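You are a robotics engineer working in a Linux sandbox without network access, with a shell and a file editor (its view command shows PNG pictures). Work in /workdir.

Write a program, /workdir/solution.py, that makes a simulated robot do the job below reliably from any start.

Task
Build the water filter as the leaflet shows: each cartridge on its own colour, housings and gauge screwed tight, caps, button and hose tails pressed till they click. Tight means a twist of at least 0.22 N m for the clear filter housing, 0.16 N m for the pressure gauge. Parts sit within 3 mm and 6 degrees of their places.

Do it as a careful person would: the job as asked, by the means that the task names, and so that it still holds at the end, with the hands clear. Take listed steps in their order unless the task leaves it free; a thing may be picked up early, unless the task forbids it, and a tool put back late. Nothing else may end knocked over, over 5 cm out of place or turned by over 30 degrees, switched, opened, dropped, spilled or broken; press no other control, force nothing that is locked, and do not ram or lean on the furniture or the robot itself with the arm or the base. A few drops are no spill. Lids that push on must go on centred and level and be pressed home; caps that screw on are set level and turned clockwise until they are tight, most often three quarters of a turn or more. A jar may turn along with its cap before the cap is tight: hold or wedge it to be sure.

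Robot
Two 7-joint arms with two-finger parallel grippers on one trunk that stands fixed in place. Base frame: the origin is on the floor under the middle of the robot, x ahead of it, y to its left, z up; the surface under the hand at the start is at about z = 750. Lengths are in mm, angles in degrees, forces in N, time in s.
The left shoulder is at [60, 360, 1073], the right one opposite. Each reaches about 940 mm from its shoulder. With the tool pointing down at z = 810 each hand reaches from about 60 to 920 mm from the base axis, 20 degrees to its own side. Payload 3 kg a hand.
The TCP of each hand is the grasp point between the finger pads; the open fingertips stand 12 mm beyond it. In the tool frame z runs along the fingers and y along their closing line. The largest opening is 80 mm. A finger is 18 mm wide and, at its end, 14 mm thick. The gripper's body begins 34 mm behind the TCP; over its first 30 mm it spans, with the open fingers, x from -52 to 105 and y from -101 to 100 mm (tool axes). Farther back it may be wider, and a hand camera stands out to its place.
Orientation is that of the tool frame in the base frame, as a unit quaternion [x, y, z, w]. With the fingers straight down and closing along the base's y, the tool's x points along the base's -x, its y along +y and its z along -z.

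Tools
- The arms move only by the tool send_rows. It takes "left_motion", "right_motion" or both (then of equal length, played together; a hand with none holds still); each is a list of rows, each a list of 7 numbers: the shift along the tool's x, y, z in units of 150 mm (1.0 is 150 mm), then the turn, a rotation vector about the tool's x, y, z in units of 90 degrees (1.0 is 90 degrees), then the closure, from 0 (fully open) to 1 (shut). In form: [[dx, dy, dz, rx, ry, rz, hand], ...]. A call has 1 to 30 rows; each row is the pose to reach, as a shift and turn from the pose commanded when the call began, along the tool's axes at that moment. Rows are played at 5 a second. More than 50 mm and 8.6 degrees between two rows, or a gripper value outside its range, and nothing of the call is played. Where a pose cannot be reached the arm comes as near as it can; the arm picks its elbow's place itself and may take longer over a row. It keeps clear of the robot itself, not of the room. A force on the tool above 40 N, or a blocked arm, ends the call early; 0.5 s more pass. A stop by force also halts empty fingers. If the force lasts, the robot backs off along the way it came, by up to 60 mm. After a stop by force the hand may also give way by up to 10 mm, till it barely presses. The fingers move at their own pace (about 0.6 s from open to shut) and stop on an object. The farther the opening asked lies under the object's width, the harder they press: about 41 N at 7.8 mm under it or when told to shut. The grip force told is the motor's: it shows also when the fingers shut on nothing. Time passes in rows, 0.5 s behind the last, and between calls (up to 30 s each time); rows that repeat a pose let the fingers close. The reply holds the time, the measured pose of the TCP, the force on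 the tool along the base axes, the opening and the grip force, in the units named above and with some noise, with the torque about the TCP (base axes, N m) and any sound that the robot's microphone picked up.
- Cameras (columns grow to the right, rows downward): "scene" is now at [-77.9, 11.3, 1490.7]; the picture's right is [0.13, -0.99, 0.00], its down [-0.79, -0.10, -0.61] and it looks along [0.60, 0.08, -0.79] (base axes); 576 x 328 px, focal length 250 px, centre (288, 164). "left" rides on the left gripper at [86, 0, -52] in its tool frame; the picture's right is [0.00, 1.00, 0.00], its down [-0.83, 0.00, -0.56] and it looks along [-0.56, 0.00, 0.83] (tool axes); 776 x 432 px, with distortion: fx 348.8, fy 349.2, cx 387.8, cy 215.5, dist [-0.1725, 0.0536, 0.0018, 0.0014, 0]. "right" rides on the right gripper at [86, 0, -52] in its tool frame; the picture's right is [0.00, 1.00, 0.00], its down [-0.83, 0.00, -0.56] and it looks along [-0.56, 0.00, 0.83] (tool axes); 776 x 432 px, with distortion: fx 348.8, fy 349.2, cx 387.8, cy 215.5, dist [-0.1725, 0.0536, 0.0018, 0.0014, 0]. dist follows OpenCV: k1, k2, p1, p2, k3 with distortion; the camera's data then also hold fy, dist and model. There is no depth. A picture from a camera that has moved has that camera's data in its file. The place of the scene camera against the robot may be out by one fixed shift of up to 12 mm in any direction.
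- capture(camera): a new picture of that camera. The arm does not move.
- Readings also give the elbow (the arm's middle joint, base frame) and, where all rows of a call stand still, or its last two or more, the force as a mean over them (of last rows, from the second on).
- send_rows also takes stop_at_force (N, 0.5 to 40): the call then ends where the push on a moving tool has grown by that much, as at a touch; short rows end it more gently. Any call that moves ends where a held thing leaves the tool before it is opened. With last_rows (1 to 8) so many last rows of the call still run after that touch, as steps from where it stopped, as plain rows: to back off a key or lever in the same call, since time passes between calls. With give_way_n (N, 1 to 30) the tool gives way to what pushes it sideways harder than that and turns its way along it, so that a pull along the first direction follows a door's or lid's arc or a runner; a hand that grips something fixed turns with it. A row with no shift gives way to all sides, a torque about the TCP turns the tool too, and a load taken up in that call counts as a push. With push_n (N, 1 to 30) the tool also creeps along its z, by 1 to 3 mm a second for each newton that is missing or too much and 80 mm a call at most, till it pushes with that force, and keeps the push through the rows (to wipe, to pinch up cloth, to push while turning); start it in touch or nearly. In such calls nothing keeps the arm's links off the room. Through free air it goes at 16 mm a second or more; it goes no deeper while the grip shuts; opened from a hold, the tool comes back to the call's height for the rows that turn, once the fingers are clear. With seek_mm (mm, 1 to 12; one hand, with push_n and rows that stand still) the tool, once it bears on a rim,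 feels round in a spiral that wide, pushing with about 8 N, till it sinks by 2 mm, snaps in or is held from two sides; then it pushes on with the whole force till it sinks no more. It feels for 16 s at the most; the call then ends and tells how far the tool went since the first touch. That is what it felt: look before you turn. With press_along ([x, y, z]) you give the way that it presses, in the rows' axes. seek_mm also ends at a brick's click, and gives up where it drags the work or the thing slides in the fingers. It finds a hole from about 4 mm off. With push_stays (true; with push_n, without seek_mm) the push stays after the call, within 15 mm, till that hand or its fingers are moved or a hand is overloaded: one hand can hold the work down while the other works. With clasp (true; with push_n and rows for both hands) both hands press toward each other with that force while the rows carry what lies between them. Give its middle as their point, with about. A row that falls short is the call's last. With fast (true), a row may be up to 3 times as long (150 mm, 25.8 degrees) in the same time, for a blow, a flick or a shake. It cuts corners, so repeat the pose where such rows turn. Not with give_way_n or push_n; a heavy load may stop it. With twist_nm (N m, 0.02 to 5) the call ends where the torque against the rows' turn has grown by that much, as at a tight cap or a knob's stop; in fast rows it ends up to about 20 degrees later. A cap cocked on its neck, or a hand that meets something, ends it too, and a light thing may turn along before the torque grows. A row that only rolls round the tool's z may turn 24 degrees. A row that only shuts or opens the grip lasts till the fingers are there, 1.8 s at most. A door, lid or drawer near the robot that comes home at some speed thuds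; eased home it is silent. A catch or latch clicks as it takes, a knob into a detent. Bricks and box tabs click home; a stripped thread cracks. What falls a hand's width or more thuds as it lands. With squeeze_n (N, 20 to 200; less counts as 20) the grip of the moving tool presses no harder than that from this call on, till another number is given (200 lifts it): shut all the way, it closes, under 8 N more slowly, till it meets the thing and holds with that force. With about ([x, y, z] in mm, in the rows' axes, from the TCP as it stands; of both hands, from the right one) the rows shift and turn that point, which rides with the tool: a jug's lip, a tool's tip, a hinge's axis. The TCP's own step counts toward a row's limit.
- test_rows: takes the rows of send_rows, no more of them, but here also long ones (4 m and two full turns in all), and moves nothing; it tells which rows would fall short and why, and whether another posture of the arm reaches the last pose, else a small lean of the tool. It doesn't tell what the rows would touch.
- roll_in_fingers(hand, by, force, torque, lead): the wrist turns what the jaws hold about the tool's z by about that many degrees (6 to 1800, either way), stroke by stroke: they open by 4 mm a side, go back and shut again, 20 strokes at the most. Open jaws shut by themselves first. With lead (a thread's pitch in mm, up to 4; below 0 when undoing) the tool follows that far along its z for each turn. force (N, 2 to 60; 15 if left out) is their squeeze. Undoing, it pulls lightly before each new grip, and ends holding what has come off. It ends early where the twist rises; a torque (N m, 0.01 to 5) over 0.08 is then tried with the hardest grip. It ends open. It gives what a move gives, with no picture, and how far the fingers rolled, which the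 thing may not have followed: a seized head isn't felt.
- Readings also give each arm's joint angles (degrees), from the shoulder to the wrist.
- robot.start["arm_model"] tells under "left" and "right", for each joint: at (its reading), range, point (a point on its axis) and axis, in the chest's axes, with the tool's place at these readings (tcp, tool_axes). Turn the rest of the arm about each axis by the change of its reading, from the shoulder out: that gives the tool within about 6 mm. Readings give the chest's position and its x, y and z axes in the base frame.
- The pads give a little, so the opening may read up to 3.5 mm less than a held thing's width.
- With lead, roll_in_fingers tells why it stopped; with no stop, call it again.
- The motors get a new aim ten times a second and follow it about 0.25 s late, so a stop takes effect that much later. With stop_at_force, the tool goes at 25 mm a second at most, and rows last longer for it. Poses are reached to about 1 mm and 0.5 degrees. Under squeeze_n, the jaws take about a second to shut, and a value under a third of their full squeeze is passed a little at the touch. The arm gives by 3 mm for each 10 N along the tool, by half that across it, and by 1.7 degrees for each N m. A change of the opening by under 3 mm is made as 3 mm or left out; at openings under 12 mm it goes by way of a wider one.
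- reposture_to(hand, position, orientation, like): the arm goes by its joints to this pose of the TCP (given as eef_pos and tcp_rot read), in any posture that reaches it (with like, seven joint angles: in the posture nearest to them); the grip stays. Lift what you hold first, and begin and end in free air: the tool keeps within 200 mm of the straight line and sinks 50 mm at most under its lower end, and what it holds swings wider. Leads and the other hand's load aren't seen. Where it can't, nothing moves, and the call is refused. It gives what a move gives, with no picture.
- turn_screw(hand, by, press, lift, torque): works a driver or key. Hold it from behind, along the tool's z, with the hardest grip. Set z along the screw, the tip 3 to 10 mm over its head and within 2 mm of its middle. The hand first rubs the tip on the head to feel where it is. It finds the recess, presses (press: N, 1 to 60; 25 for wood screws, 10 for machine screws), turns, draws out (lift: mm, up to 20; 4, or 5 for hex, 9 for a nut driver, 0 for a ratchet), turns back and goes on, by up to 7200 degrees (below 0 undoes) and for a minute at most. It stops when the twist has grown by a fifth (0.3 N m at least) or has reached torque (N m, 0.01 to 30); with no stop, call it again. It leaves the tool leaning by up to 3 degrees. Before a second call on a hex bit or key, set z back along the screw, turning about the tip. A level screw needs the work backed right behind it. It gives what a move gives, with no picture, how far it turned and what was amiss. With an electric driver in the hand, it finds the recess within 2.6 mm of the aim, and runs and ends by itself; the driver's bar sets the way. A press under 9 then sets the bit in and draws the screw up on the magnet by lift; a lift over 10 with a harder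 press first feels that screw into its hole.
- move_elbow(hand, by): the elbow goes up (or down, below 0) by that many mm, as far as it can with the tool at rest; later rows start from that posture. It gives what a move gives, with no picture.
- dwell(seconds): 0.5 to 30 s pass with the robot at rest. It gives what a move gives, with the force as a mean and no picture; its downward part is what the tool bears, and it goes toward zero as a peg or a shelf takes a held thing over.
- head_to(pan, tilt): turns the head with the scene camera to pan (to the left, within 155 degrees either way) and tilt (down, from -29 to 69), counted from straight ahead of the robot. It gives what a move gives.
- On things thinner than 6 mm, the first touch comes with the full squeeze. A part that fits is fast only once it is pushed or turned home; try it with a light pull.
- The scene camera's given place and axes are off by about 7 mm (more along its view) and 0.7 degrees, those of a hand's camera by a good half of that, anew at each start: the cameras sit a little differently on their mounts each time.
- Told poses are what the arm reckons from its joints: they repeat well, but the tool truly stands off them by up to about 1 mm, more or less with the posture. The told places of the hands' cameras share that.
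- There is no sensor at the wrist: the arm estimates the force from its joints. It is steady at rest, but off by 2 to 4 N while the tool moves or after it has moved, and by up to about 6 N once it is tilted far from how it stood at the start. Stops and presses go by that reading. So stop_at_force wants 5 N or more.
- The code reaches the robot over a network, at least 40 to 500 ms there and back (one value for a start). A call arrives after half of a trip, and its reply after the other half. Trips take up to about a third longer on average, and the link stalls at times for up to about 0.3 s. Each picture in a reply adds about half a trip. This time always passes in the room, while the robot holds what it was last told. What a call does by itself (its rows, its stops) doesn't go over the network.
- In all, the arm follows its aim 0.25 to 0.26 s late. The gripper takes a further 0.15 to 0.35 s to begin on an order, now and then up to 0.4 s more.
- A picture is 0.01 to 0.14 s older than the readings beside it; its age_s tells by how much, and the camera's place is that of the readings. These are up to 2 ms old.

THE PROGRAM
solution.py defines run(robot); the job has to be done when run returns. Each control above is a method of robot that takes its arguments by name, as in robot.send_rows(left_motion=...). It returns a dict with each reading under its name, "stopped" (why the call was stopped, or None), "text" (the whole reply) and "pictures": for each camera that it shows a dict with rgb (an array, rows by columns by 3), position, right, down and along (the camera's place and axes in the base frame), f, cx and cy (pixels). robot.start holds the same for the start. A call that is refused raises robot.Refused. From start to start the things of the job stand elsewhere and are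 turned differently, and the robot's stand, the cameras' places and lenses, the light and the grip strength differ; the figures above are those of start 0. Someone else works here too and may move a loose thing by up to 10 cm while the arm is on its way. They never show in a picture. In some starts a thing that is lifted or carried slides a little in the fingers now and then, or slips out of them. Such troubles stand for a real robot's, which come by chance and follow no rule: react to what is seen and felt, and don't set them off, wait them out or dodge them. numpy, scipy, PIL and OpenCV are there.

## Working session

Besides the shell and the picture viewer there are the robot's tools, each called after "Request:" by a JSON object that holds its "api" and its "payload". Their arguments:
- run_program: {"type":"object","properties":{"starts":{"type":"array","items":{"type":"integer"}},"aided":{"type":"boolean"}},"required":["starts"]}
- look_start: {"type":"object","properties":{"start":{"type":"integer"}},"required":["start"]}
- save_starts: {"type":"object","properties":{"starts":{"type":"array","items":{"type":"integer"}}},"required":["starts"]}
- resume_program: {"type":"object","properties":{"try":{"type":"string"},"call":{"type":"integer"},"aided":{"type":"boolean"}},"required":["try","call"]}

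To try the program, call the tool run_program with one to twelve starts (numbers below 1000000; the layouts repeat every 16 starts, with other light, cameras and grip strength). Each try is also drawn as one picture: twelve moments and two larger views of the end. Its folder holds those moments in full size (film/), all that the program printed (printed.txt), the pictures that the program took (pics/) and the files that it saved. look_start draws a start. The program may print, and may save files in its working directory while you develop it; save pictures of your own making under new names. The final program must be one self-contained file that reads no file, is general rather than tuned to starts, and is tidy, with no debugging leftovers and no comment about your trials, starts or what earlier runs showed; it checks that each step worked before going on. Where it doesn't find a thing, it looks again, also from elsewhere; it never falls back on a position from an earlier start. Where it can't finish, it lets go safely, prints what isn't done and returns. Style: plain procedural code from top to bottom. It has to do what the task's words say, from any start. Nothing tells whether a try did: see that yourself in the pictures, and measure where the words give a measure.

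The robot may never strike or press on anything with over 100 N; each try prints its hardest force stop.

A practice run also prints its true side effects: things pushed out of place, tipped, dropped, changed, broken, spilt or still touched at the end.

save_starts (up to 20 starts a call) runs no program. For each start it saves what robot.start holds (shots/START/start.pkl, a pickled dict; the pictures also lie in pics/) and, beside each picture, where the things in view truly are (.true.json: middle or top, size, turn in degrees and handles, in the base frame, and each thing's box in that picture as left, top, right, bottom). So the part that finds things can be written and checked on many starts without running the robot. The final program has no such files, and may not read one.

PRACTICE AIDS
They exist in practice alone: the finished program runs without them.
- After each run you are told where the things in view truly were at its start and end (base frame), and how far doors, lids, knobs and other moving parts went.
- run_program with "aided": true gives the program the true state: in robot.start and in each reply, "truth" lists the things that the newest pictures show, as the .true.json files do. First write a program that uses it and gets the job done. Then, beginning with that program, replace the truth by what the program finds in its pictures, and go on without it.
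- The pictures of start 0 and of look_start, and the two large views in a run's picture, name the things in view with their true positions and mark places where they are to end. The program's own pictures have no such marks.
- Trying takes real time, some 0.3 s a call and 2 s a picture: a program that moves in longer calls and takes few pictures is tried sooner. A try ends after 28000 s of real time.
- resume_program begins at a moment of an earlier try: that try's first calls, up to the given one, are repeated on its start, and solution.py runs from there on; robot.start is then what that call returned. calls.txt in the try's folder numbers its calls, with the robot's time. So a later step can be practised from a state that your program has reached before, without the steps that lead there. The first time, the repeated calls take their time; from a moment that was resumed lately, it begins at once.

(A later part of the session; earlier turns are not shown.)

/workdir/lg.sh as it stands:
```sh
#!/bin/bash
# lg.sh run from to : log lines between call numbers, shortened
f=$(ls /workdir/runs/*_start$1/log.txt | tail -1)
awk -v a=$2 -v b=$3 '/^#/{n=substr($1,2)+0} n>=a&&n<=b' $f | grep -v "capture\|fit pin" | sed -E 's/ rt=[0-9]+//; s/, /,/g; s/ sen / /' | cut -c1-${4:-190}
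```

```bash
cd /workdir; pgrep -af "t18|t46" ; diff -rq src src_024; python3 t18.py 62 | sed -E 's/(ring|cap|housing|button|white|black|orange|tail|gauge):[LR][es][0-9]+ //g' | cut -c1-330; sed -i 's/^HANG = .*/HANG = ()/' src/dev.py; ./mk.sh; cp -r src src_026
```

```text
Files src/c_move.py and src_024/c_move.py differ
Files src/e_model.py and src_024/e_model.py differ
Files src/f_fit.py and src_024/f_fit.py differ
Files src/g_find.py and src_024/g_find.py differ
Files src/h_clear.py and src_024/h_clear.py differ
Files src/i_look.py and src_024/i_look.py differ
Files src/j_take.py and src_024/j_take.py differ
14 J tail:Lo52* stroke135 J J J cap:Lo62* stroke135 J stroke135 stroke135 {'rows': 2390, 'calls': 233} cpu 41
```

Request:
{"api": "run_program", "payload": {"starts": [195,198,200,205,209,212,213,215,217,219,220,222], "aided": true}}

```text
start 195: the program ran to its end; ended at 1381 s after 637 calls; force stops 1, the hardest at 40 N; side effects: none; picture: runs/026_start195/film.png
truly, at the start (base frame, mm): blue filter base middle [528.0, 75.0, 790.0], turned -91.0 degrees; red sealing ring middle [405.0, -297.0, 772.0], turned -90.0 degrees; white sediment cartridge middle [532.0, 251.0, 810.0], turned -88.0 degrees; red sealing ring middle [497.0, -297.0, 772.0], turned -90.0 degrees; black carbon cartridge middle [639.0, 255.0, 810.0], turned -176.0 degrees; red sealing ring middle [589.0, -297.0, 772.0], turned -90.0 degrees; orange resin cartridge middle [413.0, 143.0, 810.0], turned -113.0 degrees; brass hose tail middle [386.0, 26.0, 766.0], turned 116.0 degrees; brass hose tail middle [433.0, 74.0, 766.0], turned 148.0 degrees; pressure gauge middle [331.0, -106.0, 764.0], turned -96.0 degrees; green end cap middle [364.0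, -193.0, 764.0], turned -124.0 degrees; green end cap middle [419.0, -60.0, 764.0], turned 6.0 degrees; green end cap middle [721.0, -227.0, 757.0], turned 158.0 degrees; clear filter housing middle [371.0, 318.0, 785.0], turned 33.0 degrees; clear filter housing middle [499.0, 378.0, 784.0], turned 82.0 degrees; clear filter housing middle [643.0, 380.0, 784.0], turned -27.0 degrees
truly, at the end (base frame, mm): blue filter base middle [531.0, 76.0, 790.0], turned -92.0 degrees; red sealing ring middle [548.0, -10.0, 790.0], turned -71.0 degrees; white sediment cartridge middle [555.0, 160.0, 856.0], turned -88.0 degrees; red sealing ring middle [552.0, 74.0, 790.0], turned -93.0 degrees; black carbon cartridge middle [552.0, 75.0, 856.0], turned -176.0 degrees; orange resin cartridge middle [549.0, -10.0, 856.0], turned -113.0 degrees; brass hose tail middle [484.0, -31.0, 806.0], turned -92.0 degrees; yellow air vent button middle [486.0, 34.0, 796.0], turned 100.0 degrees; pressure gauge middle [489.0, 119.0, 802.0], turned -52.0 degrees; clear filter housing middle [549.0, -10.0, 868.0], turned 85.0 degrees; clear filter housing middle [554.0, 160.0, 868.0], turned 62.0 degrees; clear filter housing middle [552.0, 75.0, 868.0], turned 85.0 degrees; clothes peg jaw middle [550.0, -679.0, 860.0], turned to -0.0 degrees (shut 0.0, open 18.0); clothes peg middle [561.0, -679.0, 860.0], turned -89.0 degrees; clothes peg jaw middle [589.0, -679.0, 860.0], turned to -0.0 degrees (shut 0.0, open 18.0); clothes peg middle [549.0, -768.0, 860.0], turned -85.0 degrees
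truly, parts that move: clothes peg jaw turns from 0 (shut) to 18 (open) degrees: -0 at the start, -0 to -0 on the way, -0 at the end; clothes peg jaw turns from 0 (shut) to 18 (open) degrees: -0 at the start, -0 to -0 on the way, -0 at the end
The water filter is built.

start 198: the program ran to its end; ended at 1360 s after 616 calls; force stops 0; side effects: none; picture: runs/026_start198/film.png
truly, at the start (base frame, mm): blue filter base middle [680.0, 60.0, 790.0], turned -90.0 degrees; red sealing ring middle [548.0, -250.0, 772.0], turned -90.0 degrees; white sediment cartridge middle [565.0, 217.0, 810.0], turned 163.0 degrees; red sealing ring middle [640.0, -250.0, 772.0], turned -90.0 degrees; black carbon cartridge middle [803.0, 290.0, 803.0], turned -12.0 degrees; red sealing ring middle [732.0, -250.0, 772.0], turned -90.0 degrees; orange resin cartridge middle [558.0, 305.0, 810.0], turned -145.0 degrees; brass hose tail middle [605.0, -140.0, 766.0], turned -17.0 degrees; brass hose tail middle [512.0, 204.0, 766.0], turned -18.0 degrees; pressure gauge middle [532.0, 52.0, 772.0], turned 72.0 degrees; green end cap middle [552.0, -8.0, 764.0], turned -151.0 degrees; green end cap middle [572.0, -85.0, 764.0], turned 38.0 degrees; green end cap middle [716.0, -118.0, 764.0], turned -79.0 degrees; clear filter housing middle [641.0, 265.0, 833.0], turned -173.0 degrees; clear filter housing middle [536.0, 134.0, 785.0], turned -55.0 degrees; clear filter housing middle [853.0, 370.0, 777.0], turned -49.0 degrees
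truly, at the end (base frame, mm): blue filter base middle [682.0, 60.0, 790.0], turned -89.0 degrees; red sealing ring middle [702.0, 146.0, 790.0], turned -102.0 degrees; white sediment cartridge middle [701.0, 146.0, 856.0], turned 167.0 degrees; red sealing ring middle [704.0, -24.0, 790.0], turned -87.0 degrees; black carbon cartridge middle [703.0, 60.0, 856.0], turned -12.0 degrees; red sealing ring middle [702.0, 60.0, 790.0], turned -90.0 degrees; orange resin cartridge middle [704.0, -24.0, 856.0], turned -145.0 degrees; brass hose tail middle [637.0, 167.0, 806.0], turned 92.0 degrees; brass hose tail middle [641.0, -49.0, 806.0], turned 91.0 degrees; yellow air vent button middle [640.0, 17.0, 796.0], turned 28.0 degrees; pressure gauge middle [638.0, 102.0, 802.0], turned 73.0 degrees; green end cap middle [703.0, 60.0, 909.0], turned 38.0 degrees; green end cap middle [704.0, -24.0, 909.0], turned -78.0 degrees; clear filter housing middle [701.0, 146.0, 868.0], turned -179.0 degrees; clear filter housing middle [703.0, 61.0, 868.0], turned -79.0 degrees; clear filter housing middle [704.0, -24.0, 868.0], turned -22.0 degrees
Trying again because the white has slipped.
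The water filter is built.

start 200: the program ran to its end; ended at 1564 s after 642 calls; force stops 0; side effects: none; picture: runs/026_start200/film.png
truly, at the start (base frame, mm): blue filter base middle [525.0, 36.0, 790.0], turned -104.0 degrees; red sealing ring middle [398.0, -250.0, 772.0], turned -90.0 degrees; white sediment cartridge middle [370.0, 106.0, 810.0], turned -156.0 degrees; red sealing ring middle [490.0, -250.0, 772.0], turned -90.0 degrees; black carbon cartridge middle [560.0, 219.0, 810.0], turned 169.0 degrees; red sealing ring middle [582.0, -250.0, 772.0], turned -90.0 degrees; orange resin cartridge middle [401.0, 355.0, 810.0], turned 54.0 degrees; brass hose tail middle [335.0, 345.0, 761.0], turned -164.0 degrees; brass hose tail middle [353.0, 42.0, 766.0], turned -52.0 degrees; yellow air vent button middle [393.0, -64.0, 766.0], turned -137.0 degrees; pressure gauge middle [499.0, 254.0, 772.0], turned 143.0 degrees; green end cap middle [330.0, -27.0, 757.0], turned 73.0 degrees; green end cap middle [340.0, -152.0, 763.0], turned 33.0 degrees; green end cap middle [664.0, -227.0, 757.0], turned -105.0 degrees; clear filter housing middle [331.0, 195.0, 782.0], turned -126.0 degrees; clear filter housing middle [499.0, 345.0, 785.0], turned -32.0 degrees
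truly, at the end (base frame, mm): blue filter base middle [520.0, 41.0, 790.0], turned -110.0 degrees; red sealing ring middle [510.0, -46.0, 790.0], turned -80.0 degrees; white sediment cartridge middle [568.0, 114.0, 856.0], turned -161.0 degrees; red sealing ring middle [539.0, 34.0, 790.0], turned -95.0 degrees; black carbon cartridge middle [539.0, 34.0, 856.0], turned 161.0 degrees; orange resin cartridge middle [510.0, -46.0, 856.0], turned 48.0 degrees; brass hose tail middle [443.0, -46.0, 806.0], turned 110.0 degrees; yellow air vent button middle [465.0, 16.0, 796.0], turned -144.0 degrees; pressure gauge middle [494.0, 96.0, 802.0], turned 133.0 degrees; green end cap middle [539.0, 34.0, 909.0], turned 67.0 degrees; green end cap middle [510.0, -46.0, 909.0], turned 23.0 degrees; clear filter housing middle [511.0, -46.0, 868.0], turned -95.0 degrees; clear filter housing middle [568.0, 114.0, 868.0], turned 132.0 degrees; clear filter housing middle [540.0, 34.0, 868.0], turned 100.0 degrees; clothes peg jaw middle [550.0, -629.0, 860.0], turned to -0.0 degrees (shut 0.0, open 18.0); clothes peg middle [561.0, -629.0, 860.0], turned -89.0 degrees
truly, parts that move: clothes peg jaw turns from 0 (shut) to 18 (open) degrees: -0 at the start, -0 to -0 on the way, -0 at the end
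The water filter is built.

start 205: the program ran to its end; ended at 1462 s after 672 calls; force stops 2, the hardest at 40 N; side effects: none; picture: runs/026_start205/film.png
truly, at the start (base frame, mm): blue filter base middle [499.0, -47.0, 790.0], turned -73.0 degrees; red sealing ring middle [348.0, -350.0, 772.0], turned -90.0 degrees; white sediment cartridge middle [398.0, 217.0, 810.0], turned 180.0 degrees; red sealing ring middle [440.0, -350.0, 772.0], turned -90.0 degrees; black carbon cartridge middle [497.0, 395.0, 767.0], turned 179.0 degrees; red sealing ring middle [532.0, -350.0, 772.0], turned -90.0 degrees; orange resin cartridge middle [314.0, -109.0, 810.0], turned 37.0 degrees; brass hose tail middle [293.0, 214.0, 764.0], turned -174.0 degrees; brass hose tail middle [333.0, 22.0, 766.0], turned 57.0 degrees; yellow air vent button middle [358.0, -196.0, 766.0], turned -120.0 degrees; pressure gauge middle [412.0, -229.0, 772.0], turned -7.0 degrees; green end cap middle [487.0, -228.0, 764.0], turned 119.0 degrees; green end cap middle [280.0, -38.0, 757.0], turned -143.0 degrees; green end cap middle [610.0, -250.0, 757.0], turned 158.0 degrees; clear filter housing middle [310.0, 286.0, 784.0], turned 55.0 degrees; clear filter housing middle [347.0, 104.0, 784.0], turned 102.0 degrees
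truly, at the end (base frame, mm): blue filter base middle [500.0, -51.0, 790.0], turned -73.0 degrees; red sealing ring middle [545.0, -125.0, 790.0], turned -90.0 degrees; white sediment cartridge middle [496.0, 37.0, 856.0], turned -180.0 degrees; red sealing ring middle [521.0, -44.0, 790.0], turned -70.0 degrees; black carbon cartridge middle [521.0, -45.0, 856.0], turned 41.0 degrees; red sealing ring middle [496.0, 36.0, 790.0], turned -89.0 degrees; orange resin cartridge middle [545.0, -126.0, 856.0], turned 37.0 degrees; brass hose tail middle [490.0, -166.0, 806.0], turned -141.0 degrees; brass hose tail middle [428.0, 41.0, 806.0], turned -92.0 degrees; yellow air vent button middle [471.0, -104.0, 796.0], turned -121.0 degrees; pressure gauge middle [447.0, -22.0, 802.0], turned -8.0 degrees; green end cap middle [521.0, -45.0, 909.0], turned 118.0 degrees; green end cap middle [545.0, -126.0, 909.0], turned -144.0 degrees; green end cap middle [496.0, 37.0, 909.0], turned 158.0 degrees; clear filter housing middle [496.0, 37.0, 868.0], turned -117.0 degrees; clear filter housing middle [521.0, -45.0, 868.0], turned -94.0 degrees
Trying again because the right hand was stopped on its way.
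The water filter is built.

start 209: the program ran to its end; ended at 1540 s after 631 calls; force stops 0; side effects: none; picture: runs/026_start209/film.png
truly, at the start (base frame, mm): blue filter base middle [698.0, 3.0, 789.0], turned 87.0 degrees; red sealing ring middle [486.0, -343.0, 772.0], turned -91.0 degrees; white sediment cartridge middle [571.0, 193.0, 810.0], turned -9.0 degrees; red sealing ring middle [578.0, -345.0, 772.0], turned -91.0 degrees; black carbon cartridge middle [701.0, 192.0, 810.0], turned 42.0 degrees; red sealing ring middle [670.0, -347.0, 772.0], turned -91.0 degrees; orange resin cartridge middle [449.0, 211.0, 810.0], turned 144.0 degrees; brass hose tail middle [580.0, 72.0, 766.0], turned 59.0 degrees; brass hose tail middle [503.0, 10.0, 766.0], turned 149.0 degrees; yellow air vent button middle [519.0, -194.0, 766.0], turned -16.0 degrees; pressure gauge middle [506.0, -74.0, 772.0], turned 164.0 degrees; green end cap middle [436.0, 78.0, 763.0], turned 64.0 degrees; green end cap middle [587.0, -209.0, 764.0], turned 21.0 degrees; green end cap middle [692.0, -191.0, 764.0], turned -113.0 degrees; clear filter housing middle [469.0, 345.0, 783.0], turned -10.0 degrees; clear filter housing middle [583.0, 326.0, 784.0], turned 104.0 degrees
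truly, at the end (base frame, mm): blue filter base middle [702.0, 0.0, 789.0], turned 88.0 degrees; red sealing ring middle [685.0, 86.0, 789.0], turned 163.0 degrees; white sediment cartridge middle [681.0, -84.0, 856.0], turned -8.0 degrees; red sealing ring middle [677.0, -83.0, 790.0], turned -92.0 degrees; black carbon cartridge middle [684.0, 1.0, 856.0], turned 41.0 degrees; red sealing ring middle [681.0, 1.0, 790.0], turned -88.0 degrees; orange resin cartridge middle [687.0, 86.0, 856.0], turned 144.0 degrees; brass hose tail middle [750.0, 107.0, 803.0], turned -29.0 degrees; brass hose tail middle [742.0, -109.0, 803.0], turned 119.0 degrees; yellow air vent button middle [747.0, 41.0, 794.0], turned -14.0 degrees; pressure gauge middle [744.0, -44.0, 800.0], turned -120.0 degrees; green end cap middle [689.0, 86.0, 908.0], turned 62.0 degrees; green end cap middle [682.0, -84.0, 908.0], turned 22.0 degrees; green end cap middle [686.0, 1.0, 908.0], turned -113.0 degrees; clear filter housing middle [687.0, 86.0, 868.0], turned -76.0 degrees; clear filter housing middle [680.0, -84.0, 868.0], turned 84.0 degrees
truly, parts that move: clothes peg jaw turns from 0 (shut) to 18 (open) degrees: -0 at the start, -0 to -0 on the way, -0 at the end
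The water filter is built.

start 212: the program ran to its end; ended at 1817 s after 769 calls; force stops 1, the hardest at 40 N; side effects: none; picture: runs/026_start212/film.png
truly, at the start (base frame, mm): blue filter base middle [530.0, 110.0, 790.0], turned -90.0 degrees; red sealing ring middle [398.0, -200.0, 772.0], turned -90.0 degrees; white sediment cartridge middle [497.0, 548.0, 766.0], turned -5.0 degrees; red sealing ring middle [490.0, -200.0, 772.0], turned -90.0 degrees; black carbon cartridge middle [703.0, 412.0, 767.0], turned -84.0 degrees; red sealing ring middle [582.0, -200.0, 772.0], turned -90.0 degrees; orange resin cartridge middle [407.0, 9.0, 810.0], turned -169.0 degrees; brass hose tail middle [405.0, 115.0, 766.0], turned 29.0 degrees; brass hose tail middle [461.0, -53.0, 766.0], turned -86.0 degrees; yellow air vent button middle [335.0, 376.0, 758.0], turned 143.0 degrees; pressure gauge middle [351.0, 78.0, 772.0], turned -135.0 degrees; green end cap middle [413.0, -55.0, 764.0], turned -162.0 degrees; green end cap middle [332.0, -16.0, 757.0], turned 157.0 degrees; green end cap middle [668.0, -181.0, 757.0], turned -5.0 degrees; clear filter housing middle [327.0, 614.0, 777.0], turned -79.0 degrees; clear filter housing middle [325.0, 219.0, 781.0], turned -127.0 degrees
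truly, at the end (base frame, mm): blue filter base middle [531.0, 108.0, 790.0], turned -91.0 degrees; red sealing ring middle [550.0, 23.0, 790.0], turned -88.0 degrees; white sediment cartridge middle [553.0, 193.0, 856.0], turned -180.0 degrees; black carbon cartridge middle [552.0, 108.0, 856.0], turned -132.0 degrees; orange resin cartridge middle [551.0, 23.0, 856.0], turned -169.0 degrees; brass hose tail middle [487.0, 0.0, 806.0], turned 14.0 degrees; yellow air vent button middle [487.0, 66.0, 796.0], turned 143.0 degrees; pressure gauge middle [488.0, 151.0, 802.0], turned -31.0 degrees; clear filter housing middle [553.0, 193.0, 868.0], turned -163.0 degrees; clear filter housing middle [552.0, 108.0, 868.0], turned -80.0 degrees; clear filter housing middle [551.0, 23.0, 868.0], turned 84.0 degrees; clothes peg jaw middle [550.0, -579.0, 860.0], turned to -0.0 degrees (shut 0.0, open 18.0); clothes peg middle [561.0, -579.0, 860.0], turned -89.0 degrees; clothes peg middle [549.0, -668.0, 860.0], turned -85.0 degrees; clothes peg jaw middle [589.0, -579.0, 860.0], turned to -0.0 degrees (shut 0.0, open 18.0); clothes peg jaw middle [582.0, -665.0, 860.0], turned to -0.0 degrees (shut 0.0, open 18.0)
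truly, parts that move: clothes peg jaw turns from 0 (shut) to 18 (open) degrees: -0 at the start, -0 to -0 on the way, -0 at the end; clothes peg jaw turns from 0 (shut) to 18 (open) degrees: -0 at the start, -0 to -0 on the way, -0 at the end; clothes peg jaw turns from 0 (shut) to 18 (open) degrees: -0 at the start, -0 to -0 on the way, -0 at the end
Trying again because the gauge is not seen on its seat.
Trying again because the housing is not where it was.
The water filter is built.

start 213: the program ran to its end; ended at 1419 s after 654 calls; force stops 0; side effects: none; picture: runs/026_start213/film.png
truly, at the start (base frame, mm): blue filter base middle [481.0, 51.0, 790.0], turned -78.0 degrees; red sealing ring middle [353.0, -289.0, 772.0], turned -90.0 degrees; white sediment cartridge middle [450.0, 255.0, 810.0], turned 104.0 degrees; red sealing ring middle [445.0, -290.0, 772.0], turned -90.0 degrees; black carbon cartridge middle [565.0, 258.0, 810.0], turned -7.0 degrees; red sealing ring middle [537.0, -290.0, 772.0], turned -90.0 degrees; orange resin cartridge middle [398.0, 268.0, 810.0], turned -13.0 degrees; brass hose tail middle [330.0, 189.0, 766.0], turned -82.0 degrees; brass hose tail middle [333.0, 117.0, 766.0], turned -98.0 degrees; yellow air vent button middle [330.0, -6.0, 766.0], turned 113.0 degrees; pressure gauge middle [380.0, -151.0, 772.0], turned 86.0 degrees; green end cap middle [329.0, -134.0, 764.0], turned -172.0 degrees; green end cap middle [467.0, -149.0, 764.0], turned 166.0 degrees; green end cap middle [597.0, -200.0, 762.0], turned 164.0 degrees; clear filter housing middle [322.0, 340.0, 784.0], turned 12.0 degrees; clear filter housing middle [431.0, 403.0, 783.0], turned 40.0 degrees
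truly, at the end (base frame, mm): blue filter base middle [482.0, 52.0, 790.0], turned -78.0 degrees; red sealing ring middle [520.0, -27.0, 790.0], turned -91.0 degrees; white sediment cartridge middle [484.0, 140.0, 856.0], turned 105.0 degrees; red sealing ring middle [503.0, 56.0, 790.0], turned -60.0 degrees; black carbon cartridge middle [502.0, 56.0, 856.0], turned -7.0 degrees; orange resin cartridge middle [520.0, -27.0, 856.0], turned -12.0 degrees; brass hose tail middle [462.0, -63.0, 806.0], turned -119.0 degrees; brass hose tail middle [417.0, 148.0, 806.0], turned -146.0 degrees; yellow air vent button middle [449.0, 1.0, 796.0], turned 113.0 degrees; pressure gauge middle [431.0, 84.0, 802.0], turned 87.0 degrees; green end cap middle [502.0, 56.0, 909.0], turned -171.0 degrees; green end cap middle [520.0, -27.0, 909.0], turned -46.0 degrees; clear filter housing middle [520.0, -27.0, 868.0], turned -72.0 degrees; clear filter housing middle [502.0, 56.0, 868.0], turned 108.0 degrees; clear filter housing middle [484.0, 139.0, 868.0], turned 107.0 degrees; clothes peg jaw middle [500.0, -679.0, 860.0], turned to -0.0 degrees (shut 0.0, open 18.0)
truly, parts that move: clothes peg jaw turns from 0 (shut) to 18 (open) degrees: -0 at the start, -0 to -0 on the way, -0 at the end
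Trying again because the right hand does not get to [320. 344. 844.].
The water filter is built.

start 215: the program ran to its end; ended at 1784 s after 692 calls; force stops 0; side effects: none; picture: runs/026_start215/film.png
truly, at the start (base frame, mm): blue filter base middle [530.0, 10.0, 790.0], turned -90.0 degrees; red sealing ring middle [398.0, -300.0, 772.0], turned -90.0 degrees; white sediment cartridge middle [541.0, 197.0, 810.0], turned 154.0 degrees; red sealing ring middle [490.0, -300.0, 772.0], turned -90.0 degrees; black carbon cartridge middle [613.0, 224.0, 810.0], turned -163.0 degrees; red sealing ring middle [582.0, -300.0, 772.0], turned -90.0 degrees; orange resin cartridge middle [503.0, 294.0, 810.0], turned -145.0 degrees; brass hose tail middle [360.0, 256.0, 766.0], turned -177.0 degrees; brass hose tail middle [418.0, 215.0, 766.0], turned -45.0 degrees; yellow air vent button middle [326.0, 83.0, 760.0], turned -84.0 degrees; pressure gauge middle [415.0, -9.0, 772.0], turned 50.0 degrees; green end cap middle [372.0, -96.0, 764.0], turned -49.0 degrees; green end cap middle [508.0, -154.0, 764.0], turned 71.0 degrees; green end cap middle [663.0, -236.0, 757.0], turned 101.0 degrees; clear filter housing middle [396.0, 393.0, 783.0], turned 36.0 degrees; clear filter housing middle [411.0, 79.0, 785.0], turned -152.0 degrees
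truly, at the end (base frame, mm): blue filter base middle [532.0, 9.0, 790.0], turned -91.0 degrees; red sealing ring middle [552.0, -76.0, 790.0], turned -89.0 degrees; white sediment cartridge middle [555.0, 94.0, 856.0], turned 154.0 degrees; red sealing ring middle [552.0, 9.0, 790.0], turned -87.0 degrees; black carbon cartridge middle [554.0, 9.0, 856.0], turned -163.0 degrees; red sealing ring middle [555.0, 94.0, 790.0], turned -46.0 degrees; orange resin cartridge middle [552.0, -76.0, 856.0], turned -146.0 degrees; brass hose tail middle [491.0, 118.0, 806.0], turned 91.0 degrees; brass hose tail middle [487.0, -98.0, 806.0], turned -121.0 degrees; yellow air vent button middle [488.0, -32.0, 796.0], turned -129.0 degrees; pressure gauge middle [490.0, 53.0, 802.0], turned 58.0 degrees; green end cap middle [552.0, -76.0, 909.0], turned 70.0 degrees; clear filter housing middle [553.0, 9.0, 868.0], turned 109.0 degrees; clear filter housing middle [555.0, 94.0, 868.0], turned -155.0 degrees; clear filter housing middle [552.0, -76.0, 868.0], turned 97.0 degrees; clothes peg jaw middle [550.0, -679.0, 860.0], turned to -0.0 degrees (shut 0.0, open 18.0)
truly, parts that move: clothes peg jaw turns from 0 (shut) to 18 (open) degrees: -0 at the start, -0 to -0 on the way, -0 at the end
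Trying again because the left hand does not get to [ 344. -228.  817.].
Trying again because the button has slipped.
Trying again because the gauge has slipped.
The water filter is built.

start 217: the program ran to its end; ended at 1344 s after 629 calls; force stops 1, the hardest at 40 N; side effects: none; picture: runs/026_start217/film.png
truly, at the start (base frame, mm): blue filter base middle [530.0, 110.0, 790.0], turned -90.0 degrees; red sealing ring middle [398.0, -200.0, 772.0], turned -90.0 degrees; white sediment cartridge middle [398.0, 203.0, 810.0], turned -95.0 degrees; red sealing ring middle [490.0, -200.0, 772.0], turned -90.0 degrees; black carbon cartridge middle [616.0, 292.0, 810.0], turned 164.0 degrees; red sealing ring middle [582.0, -200.0, 772.0], turned -90.0 degrees; orange resin cartridge middle [422.0, 277.0, 810.0], turned -17.0 degrees; brass hose tail middle [377.0, 252.0, 766.0], turned -57.0 degrees; brass hose tail middle [388.0, -40.0, 766.0], turned -135.0 degrees; yellow air vent button middle [352.0, 175.0, 766.0], turned -31.0 degrees; pressure gauge middle [377.0, 111.0, 772.0], turned -34.0 degrees; green end cap middle [335.0, -53.0, 761.0], turned -160.0 degrees; green end cap middle [432.0, -62.0, 764.0], turned -78.0 degrees; green end cap middle [609.0, -89.0, 764.0], turned 135.0 degrees; clear filter housing middle [401.0, 400.0, 785.0], turned 79.0 degrees; clear filter housing middle [495.0, 288.0, 833.0], turned 86.0 degrees
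truly, at the end (base frame, mm): blue filter base middle [535.0, 108.0, 790.0], turned -89.0 degrees; red sealing ring middle [558.0, 25.0, 790.0], turned -89.0 degrees; white sediment cartridge middle [554.0, 194.0, 856.0], turned -67.0 degrees; red sealing ring middle [555.0, 108.0, 790.0], turned -90.0 degrees; black carbon cartridge middle [555.0, 109.0, 856.0], turned 166.0 degrees; orange resin cartridge middle [558.0, 24.0, 856.0], turned -13.0 degrees; brass hose tail middle [494.0, -1.0, 806.0], turned -116.0 degrees; pressure gauge middle [491.0, 150.0, 802.0], turned -32.0 degrees; clear filter housing middle [558.0, 24.0, 868.0], turned 106.0 degrees; clear filter housing middle [554.0, 194.0, 868.0], turned 79.0 degrees; clear filter housing middle [556.0, 109.0, 868.0], turned 112.0 degrees; clothes peg jaw middle [550.0, -579.0, 860.0], turned to -0.0 degrees (shut 0.0, open 18.0); clothes peg middle [561.0, -579.0, 860.0], turned -89.0 degrees; clothes peg middle [549.0, -668.0, 860.0], turned -85.0 degrees; clothes peg jaw middle [589.0, -579.0, 860.0], turned to -0.0 degrees (shut 0.0, open 18.0); clothes peg jaw middle [582.0, -665.0, 860.0], turned to -0.0 degrees (shut 0.0, open 18.0)
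truly, parts that move: clothes peg jaw turns from 0 (shut) to 18 (open) degrees: -0 at the start, -0 to -0 on the way, -0 at the end; clothes peg jaw turns from 0 (shut) to 18 (open) degrees: -0 at the start, -0 to -0 on the way, -0 at the end; clothes peg jaw turns from 0 (shut) to 18 (open) degrees: -0 at the start, -0 to -0 on the way, -0 at the end
Trying again because the white has slipped.
The water filter is built.

start 219: the program ran to its end; ended at 1386 s after 635 calls; force stops 1, the hardest at 40 N; side effects: none; picture: runs/026_start219/film.png
truly, at the start (base frame, mm): blue filter base middle [581.0, -100.0, 790.0], turned 91.0 degrees; red sealing ring middle [406.0, -412.0, 772.0], turned -91.0 degrees; white sediment cartridge middle [421.0, -181.0, 810.0], turned 84.0 degrees; red sealing ring middle [498.0, -413.0, 772.0], turned -91.0 degrees; black carbon cartridge middle [611.0, 74.0, 810.0], turned 59.0 degrees; red sealing ring middle [590.0, -415.0, 772.0], turned -91.0 degrees; orange resin cartridge middle [510.0, 132.0, 810.0], turned 42.0 degrees; brass hose tail middle [381.0, -21.0, 766.0], turned -137.0 degrees; brass hose tail middle [341.0, -162.0, 761.0], turned -138.0 degrees; yellow air vent button middle [362.0, -111.0, 766.0], turned 130.0 degrees; pressure gauge middle [411.0, 37.0, 772.0], turned -173.0 degrees; green end cap middle [336.0, -201.0, 757.0], turned 58.0 degrees; green end cap middle [497.0, -273.0, 764.0], turned -11.0 degrees; green end cap middle [637.0, -289.0, 764.0], turned 58.0 degrees; clear filter housing middle [397.0, 198.0, 784.0], turned 26.0 degrees; clear filter housing middle [495.0, 234.0, 784.0], turned -62.0 degrees
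truly, at the end (base frame, mm): blue filter base middle [587.0, -101.0, 790.0], turned 91.0 degrees; red sealing ring middle [565.0, -15.0, 790.0], turned -90.0 degrees; white sediment cartridge middle [569.0, -186.0, 856.0], turned 84.0 degrees; red sealing ring middle [567.0, -100.0, 790.0], turned -91.0 degrees; black carbon cartridge middle [567.0, -101.0, 856.0], turned 61.0 degrees; red sealing ring middle [568.0, -185.0, 790.0], turned -107.0 degrees; orange resin cartridge middle [564.0, -16.0, 856.0], turned 42.0 degrees; brass hose tail middle [633.0, -207.0, 806.0], turned 87.0 degrees; brass hose tail middle [627.0, 9.0, 806.0], turned 95.0 degrees; yellow air vent button middle [629.0, -57.0, 796.0], turned 147.0 degrees; pressure gauge middle [631.0, -142.0, 802.0], turned -128.0 degrees; green end cap middle [567.0, -101.0, 909.0], turned -8.0 degrees; green end cap middle [569.0, -186.0, 909.0], turned 59.0 degrees; clear filter housing middle [566.0, -101.0, 868.0], turned -73.0 degrees; clear filter housing middle [568.0, -186.0, 868.0], turned 85.0 degrees; clear filter housing middle [564.0, -16.0, 868.0], turned 80.0 degrees
Trying again because the cap is not where it was.
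The water filter is built.

start 220: the program ran to its end; ended at 552 s after 173 calls; force stops 0; side effects: none; picture: runs/026_start220/film.png
truly, at the start (base frame, mm): blue filter base middle [537.0, 19.0, 790.0], turned -89.0 degrees; red sealing ring middle [410.0, -293.0, 772.0], turned -89.0 degrees; white sediment cartridge middle [511.0, 257.0, 810.0], turned -178.0 degrees; red sealing ring middle [502.0, -292.0, 772.0], turned -89.0 degrees; black carbon cartridge middle [632.0, 189.0, 810.0], turned -79.0 degrees; red sealing ring middle [594.0, -290.0, 772.0], turned -89.0 degrees; orange resin cartridge middle [499.0, 206.0, 810.0], turned 1.0 degrees; brass hose tail middle [457.0, 205.0, 766.0], turned -68.0 degrees; brass hose tail middle [417.0, 154.0, 766.0], turned -47.0 degrees; yellow air vent button middle [325.0, 321.0, 760.0], turned -83.0 degrees; pressure gauge middle [332.0, -220.0, 764.0], turned -3.0 degrees; green end cap middle [367.0, -145.0, 764.0], turned -115.0 degrees; green end cap middle [405.0, -192.0, 764.0], turned 146.0 degrees; green end cap middle [605.0, -178.0, 764.0], turned -165.0 degrees; clear filter housing middle [414.0, 356.0, 784.0], turned -98.0 degrees; clear filter housing middle [367.0, 41.0, 784.0], turned -146.0 degrees
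truly, at the end (base frame, mm): blue filter base middle [537.0, 19.0, 790.0], turned -89.0 degrees; red sealing ring middle [410.0, -293.0, 772.0], turned -89.0 degrees; white sediment cartridge middle [512.0, 257.0, 810.0], turned -178.0 degrees; red sealing ring middle [502.0, -292.0, 772.0], turned -89.0 degrees; black carbon cartridge middle [632.0, 189.0, 810.0], turned -79.0 degrees; red sealing ring middle [594.0, -290.0, 772.0], turned -89.0 degrees; orange resin cartridge middle [499.0, 206.0, 810.0], turned 1.0 degrees; brass hose tail middle [457.0, 205.0, 766.0], turned -68.0 degrees; brass hose tail middle [417.0, 154.0, 766.0], turned -47.0 degrees; yellow air vent button middle [480.0, -28.0, 797.0], turned 15.0 degrees; pressure gauge middle [332.0, -220.0, 764.0], turned -3.0 degrees; green end cap middle [367.0, -145.0, 764.0], turned -115.0 degrees; green end cap middle [405.0, -192.0, 764.0], turned 146.0 degrees; green end cap middle [605.0, -178.0, 764.0], turned -165.0 degrees; clear filter housing middle [414.0, 356.0, 784.0], turned -98.0 degrees; clear filter housing middle [367.0, 41.0, 784.0], turned -146.0 degrees
Trying again because the button is not where it was.
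Trying again because the fingers did not get the button.
Trying again because no hand can get at the button.
Trying again because no hand can get at the button.
Trying again because no hand can get at the button.
Trying again because no hand can get at the button.
Trying again because no hand can get at the button.
Trying again because no hand can get at the button.
Trying again because no hand can get at the button.
Trying again because no hand can get at the button.
Trying again because no hand can get at the button.
Trying again because no hand can get at the button.
Trying again because no hand can get at the button.
Stopped because no hand can get at the button. Not done: button (button), tail (in), tail (out), gauge (gauge), ring (white), ring (black), ring (orange), white (white), black (black), orange (orange), cap (white), cap (black), cap (orange), housing (white), housing (black), housing (orange)

start 222: the program ran to its end; ended at 1481 s after 673 calls; force stops 0; side effects: none; picture: runs/026_start222/film.png
truly, at the start (base frame, mm): blue filter base middle [480.0, 60.0, 790.0], turned -90.0 degrees; red sealing ring middle [348.0, -250.0, 772.0], turned -90.0 degrees; white sediment cartridge middle [440.0, 272.0, 810.0], turned -90.0 degrees; red sealing ring middle [440.0, -250.0, 772.0], turned -90.0 degrees; black carbon cartridge middle [607.0, 210.0, 803.0], turned 68.0 degrees; red sealing ring middle [532.0, -250.0, 772.0], turned -90.0 degrees; orange resin cartridge middle [383.0, 268.0, 810.0], turned 13.0 degrees; brass hose tail middle [451.0, 473.0, 758.0], turned -120.0 degrees; brass hose tail middle [308.0, 88.0, 766.0], turned 29.0 degrees; pressure gauge middle [343.0, 205.0, 772.0], turned 28.0 degrees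; green end cap middle [290.0, -108.0, 763.0], turned 105.0 degrees; green end cap middle [299.0, -166.0, 764.0], turned 44.0 degrees; green end cap middle [563.0, -133.0, 764.0], turned 128.0 degrees; clear filter housing middle [308.0, 308.0, 785.0], turned -27.0 degrees; clear filter housing middle [465.0, 343.0, 785.0], turned -28.0 degrees; clear filter housing middle [623.0, 379.0, 777.0], turned 112.0 degrees
truly, at the end (base frame, mm): blue filter base middle [483.0, 60.0, 790.0], turned -89.0 degrees; red sealing ring middle [505.0, -25.0, 790.0], turned -88.0 degrees; white sediment cartridge middle [503.0, 146.0, 856.0], turned -89.0 degrees; red sealing ring middle [504.0, 61.0, 790.0], turned -73.0 degrees; black carbon cartridge middle [504.0, 61.0, 856.0], turned 69.0 degrees; orange resin cartridge middle [505.0, -24.0, 856.0], turned 14.0 degrees; brass hose tail middle [442.0, -48.0, 806.0], turned -153.0 degrees; yellow air vent button middle [441.0, 17.0, 796.0], turned 91.0 degrees; pressure gauge middle [439.0, 102.0, 802.0], turned 103.0 degrees; green end cap middle [505.0, -24.0, 909.0], turned 106.0 degrees; clear filter housing middle [505.0, -24.0, 868.0], turned -27.0 degrees; clear filter housing middle [503.0, 146.0, 868.0], turned 63.0 degrees; clear filter housing middle [504.0, 61.0, 868.0], turned 110.0 degrees; clothes peg jaw middle [500.0, -629.0, 860.0], turned to -0.0 degrees (shut 0.0, open 18.0); clothes peg middle [511.0, -629.0, 860.0], turned -89.0 degrees; clothes peg jaw middle [488.0, -719.0, 860.0], turned to -0.0 degrees (shut 0.0, open 18.0)
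truly, parts that move: clothes peg jaw turns from 0 (shut) to 18 (open) degrees: -0 at the start, -0 to -0 on the way, -0 at the end; clothes peg jaw turns from 0 (shut) to 18 (open) degrees: -0 at the start, -0 to -0 on the way, -0 at the end; clothes peg jaw turns from 0 (shut) to 18 (open) degrees: -0 at the start, -0 to -0 on the way, -0 at the end
Trying again because the ring has slipped.
Trying again because the housing is not where it was.
The water filter is built.
```

```bash
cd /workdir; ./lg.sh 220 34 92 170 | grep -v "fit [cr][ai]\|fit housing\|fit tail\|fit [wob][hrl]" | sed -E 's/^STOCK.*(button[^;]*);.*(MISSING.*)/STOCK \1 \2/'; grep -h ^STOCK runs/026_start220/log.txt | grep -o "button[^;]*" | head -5
```

```text
#35 t=72.5  R13 [330.8 -562.7 1046.8] F[-1.0 0.6 -1.1] T-0.02 o80.1 q3=14 q7=-74 
  fit base  0.77/519 moved [0.1,-0.0,0.2] 0.1d ERR[-0.5 -0.0 0.5] tilt 0/0
STOCK base[537 19 790]t0s0.77; ring[502 -292 772]t0s0.84; ring[410 -293 772]t0s0.78; ring[594 -290 772]t0s0.83; cap[605 -178 764]t0s0.73; cap[404 -192 764]t0s0.72; cap[36
PLAN #36 t=72.5 button>button: left other button [409.0,155.0,763.0] tilt 10 cost 51 STAGE
#37 t=105.8  R13 [300.3 -580.3 1119.8] F[1.6 -0.8 1.4] T-0.14 o80.1 q3=8 q7=-48 
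#38 t=112.4  L26 [402.9 144.5 831.5] F[1.4 1.1 -0.8] T0.01 o33.3 q3=30 q7=-56 
  fit button  0.19/-2 moved [-1.4,0.2,-0.1] 0.8d ERR[82.6 -166.4 3.2] tilt 10/90
#40 t=114.1  L4 [402.7 143.9 911.8] F[1.6 -0.8 0.1] T0.05 o33.3 q3=34 q7=-76 
  fit button  0.35/3 moved [-2.4,-3.6,-0.1] 10.8d ERR[82.1 -168.6 3.3] tilt 5/90
TROUBLE #41 the button is not where it was
#42 t=117.2 stop_=7 L11 [399.3 136.7 960.9] F[0.5 1.2 -0.4] T-0.07 o33.3 q3=34 q7=-82 
#43 t=119.8  L8 [418.0 191.2 1006.2] F[1.0 -1.5 1.9] T0.0 o79.6 q3=32 q7=-74 
#45 t=123.9  L16 [376.1 173.3 1006.0] F[-0.3 0.2 -0.4] T-0.01 o79.6 q3=41 q7=-12 
#47 t=128.2  L17 [382.9 127.7 1006.2] F[-0.3 -0.2 -2.1] T-0.03 o79.6 q3=47 q7=48 
  fit base  0.61/259 moved [0.4,-0.0,-0.1] 0.2d ERR[-0.2 -0.0 0.4] tilt 0/0
  fit button  0.41/12 moved [0.6,-3.2,-0.6] 12.7d ERR[84.2 -167.9 2.7] tilt 11/90
STOCK base[537 19 790]t0s0.61; ring[502 -292 772]t0s0.84; ring[410 -293 772]t0s0.78; ring[594 -290 772]t0s0.83; cap[605 -178 764]t0s0.73; cap[404 -192 764]t0s0.72; cap[36
PLAN #48 t=128.2 button>button: right other button [326.0,322.0,758.0] tilt 14 cost 63 STAGE
#49 t=149.1  L18 [299.3 579.8 1120.0] F[-0.1 -0.2 -0.5] T0.06 o79.6 q3=-4 q7=-39 
#50 t=156.5  R30 [331.1 44.9 948.9] F[0.8 -1.3 -1.2] T-0.09 o33.8 q3=46 q7=-132 
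#51 t=160.3  R16 [323.1 305.4 827.9] F[1.0 -1.0 1.1] T-0.08 o33.8 q3=39 q7=-166 
  fit button  0.40/6 moved [-3.2,-0.3,-0.2] 6.9d ERR[-1.7 0.8 -1.5] tilt 13/90
#53 t=164.6 stop_=7 R17 [323.4 319.6 771.2] F[0.3 -3.7 6.0] T-0.06 o33.5 q3=39 q7=-178 
#54 t=165.8 squee=200 R1 [325.5 319.6 771.1] F[2.4 -2.6 4.7] T-0.14 o16.4 q3=39 q7=-178 
  fit button right 0.06/-4 moved [-0.0,-0.3,0.4] 0.1d ERR[-0.5 0.5 -2.1] tilt 12/91
#56 t=167.7 stop_=7 R5 [323.7 319.7 788.7] F[0.8 -0.4 -1.2] T-0.02 o16.4 q3=40 q7=-179 
#57 t=175.3  R30 [387.1 165.6 846.2] F[1.5 -1.4 -0.3] T0.01 o16.4 q3=15 q7=-40 
#58 t=178.7  R14 [414.4 100.4 803.4] F[-0.9 0.5 0.0] T-0.12 o16.4 q3=0 q7=22 
#59 t=181.5 stop_=7 R11 [414.2 99.6 778.7] F[1.4 -1.1 0.0] T-0.27 o16.4 q3=1 q7=22 
#60 t=182.9  R2 [414.2 99.6 778.8] F[1.4 -1.2 0.1] T-0.3 o28.3 q3=1 q7=22 
#61 t=184.7 stop_=7 R6 [415.0 99.3 804.1] F[1.3 -0.4 0.1] T-0.3 o28.3 q3=1 q7=22 
#62 t=185.9  R3 [414.7 99.7 838.4] F[1.9 -1.0 0.0] T-0.06 o28.3 q3=-1 q7=21 
PLAN #62 t=185.9 button>button: left end button [415.0,100.0,765.0] tilt 0 cost 7 mount
#63 t=192.9  R28 [298.1 -579.7 1118.9] F[0.3 -0.9 0.5] T-0.18 o28.3 q3=-34 q7=-16 
#64 rep t=195.1  R0 [300.1 -579.5 1120.6] F[0.3 -1.5 0.6] T-0.02 o28.3 q3=-1 q7=-42 
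#65 t=200.8  L23 [414.0 99.1 835.7] F[-0.4 0.6 0.2] T-0.01 o33.3 q3=48 q7=87 
  fit button  0.42/5 moved [1.7,0.7,-0.1] 2.5d ERR[1.9 1.6 -1.6] tilt 3/90
#67 t=204.9 stop_=7 L16 [415.5 100.1 775.0] F[0.1 -0.2 -0.3] T0.04 o33.3 q3=34 q7=100 
#68 t=206.1 squee=200 L1 [415.4 100.5 775.1] F[0.1 0.3 0.1] T0.09 o16.4 q3=33 q7=100 
  fit button left 0.14/-2 moved [-0.3,-0.2,-0.7] 0.0d ERR[1.7 0.6 -2.2] tilt 0/90
#70 t=208.0 stop_=7 L5 [415.1 100.9 794.8] F[0.8 1.0 -1.0] T-0.07 o16.4 q3=38 q7=96 
#71 t=211.3  L12 [494.1 -23.8 847.1] F[0.1 1.0 0.0] T0.09 o16.4 q3=44 q7=81 
  fit base  0.54/55 moved [0.3,0.1,0.2] 0.0d ERR[0.2 0.1 0.7] tilt 0/0
  fit button left 0.06/-3 moved [-0.2,-0.1,-1.2] 0.1d -3 -2 -5 -6 ERR[2.5 0.3 -2.7] tilt 0/90
#73 t=214.2 stop_=7 L9 [494.6 -24.7 821.4] F[0.7 0.5 0.0] T0.07 o16.4 q3=41 q7=82 
  fit base  0.46/31 moved [0.1,0.0,0.0] 0.0d ERR[0.3 0.1 0.7] tilt 0/0
  fit button left 0.06/-3 moved [-0.1,-0.0,-0.7] 0.0d -3 -3 -5 -6 ERR[2.1 1.5 -1.9] tilt 0/90
#75 t=217.0 stop_=7 L10 [495.0 -24.7 814.2] F[0.0 0.6 2.3] T0.11 o16.4 q3=40 q7=82 STOP row 8 (left hand): F changed by as much as was asked; cp now lies on the row's lin
#76 t=218.4 stop_=7 L6 [494.4 -23.8 814.2] F[0.2 -0.3 3.1] T-0.01 o16.4 q3=40 q7=82 STOP row 4 (left hand): F changed by as much as was asked; cp now lies on the row's li
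  height button 38.46 aside [-0.2,0.8,0.0] clicked False
#77 t=227.3 push_=9 seek_=4 L5 [484.7 -28.1 804.8] F[-1.0 1.1 0.6] T-0.02 o16.4 q3=39 q7=83 STOP row 5 (left hand): it sank and bears again,or is held from two sides; cp 
  height button 29.07 aside [-9.9,-3.6,-0.0] clicked False
#78 t=229.0 push_=9 L5 [484.9 -28.6 804.9] F[-1.9 2.0 8.9] T-0.03 o16.4 q3=38 q7=83 
  height button 29.17 aside [-9.6,-4.1,-0.0] clicked False
#79 t=230.6 push_=15 L5 [485.1 -29.1 804.8] F[-2.8 1.4 13.1] T-0.02 o16.4 q3=38 q7=83 
  height button 29.07 aside [-9.4,-4.6,-0.0] clicked False
#80 t=232.0  L2 [485.0 -28.0 803.5] F[-0.7 1.1 0.2] T-0.01 o25.5 q3=38 q7=83 
#81 t=233.0  L2 [495.0 -24.4 807.7] F[-1.0 0.6 -0.2] T0.0 o25.5 q3=38 q7=82 
#82 t=234.2 squee=200 L1 [494.9 -24.4 807.7] F[-1.0 0.6 -0.2] T0.0 o16.1 q3=38 q7=82 
#83 t=235.4 squee=200 L1 [494.9 -24.4 807.7] F[-1.0 0.6 -0.3] T0.0 o31.2 q3=38 q7=82 
TROUBLE #83 the fingers did not get the button
#84 t=238.0 stop_=7 L10 [495.4 -24.8 857.6] F[-1.2 0.5 -0.1] T-0.03 o31.2 q3=43 q7=79 
#85 t=245.0  L30 [530.7 -23.7 1006.0] F[0.2 0.8 0.4] T-0.01 o79.8 q3=80 q7=-96 
#86 t=246.4  L4 [533.1 -23.8 1006.2] F[0.5 -0.4 0.9] T0.05 o79.8 q3=80 q7=-102 
#88 t=250.9  L18 [504.1 11.9 1005.9] F[1.4 0.4 0.8] T-0.03 o79.8 q3=68 q7=-40 
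#90 t=255.2  L17 [461.9 -6.3 1006.3] F[-0.4 0.2 -0.8] T0.07 o79.8 q3=59 q7=23 
  fit base  0.75/459 moved [-0.5,0.2,-0.5] 0.1d ERR[-0.2 0.3 0.2] tilt 0/0
  fit gauge  0.19/8 moved [0.1,1.2,-0.1] 2.1d ERR[-0.3 0.3 0.4] tilt 2/0
  fit button  0.17/-12 moved [-5.1,-4.2,0.4] 11.5d ERR[9.4 1.1 0.9] tilt 11/90
  fit button  0.03/-27 moved [0.0,-0.0,0.1] 0.1d -27 -27 ERR[14.6 4.1 -0.6] tilt 0/90
STOCK base[537 19 790]t0s0.75; ring[502 -292 772]t0s0.84; ring[410 -293 772]t0s0.78; ring[594 -290 772]t0s0.83; cap[605 -177 764]t0s0.64; cap[404 -192 764]t0s0.69; cap[36
TROUBLE #91 no hand can get at the button
#92 t=271.2 stop_=7 L10 [474.6 -13.3 1053.9] F[-1.6 1.3 -0.8] T-0.15 o79.8 q3=59 q7=22 
button[409 155 763]t10s0.49
button[326 322 758]t14s0.56
button[480 -26 798]t89s0.61 MISSING {'gauge': 1}
button[480 -27 798]t87s0.63
button[480 -27 798]t86s0.60
```

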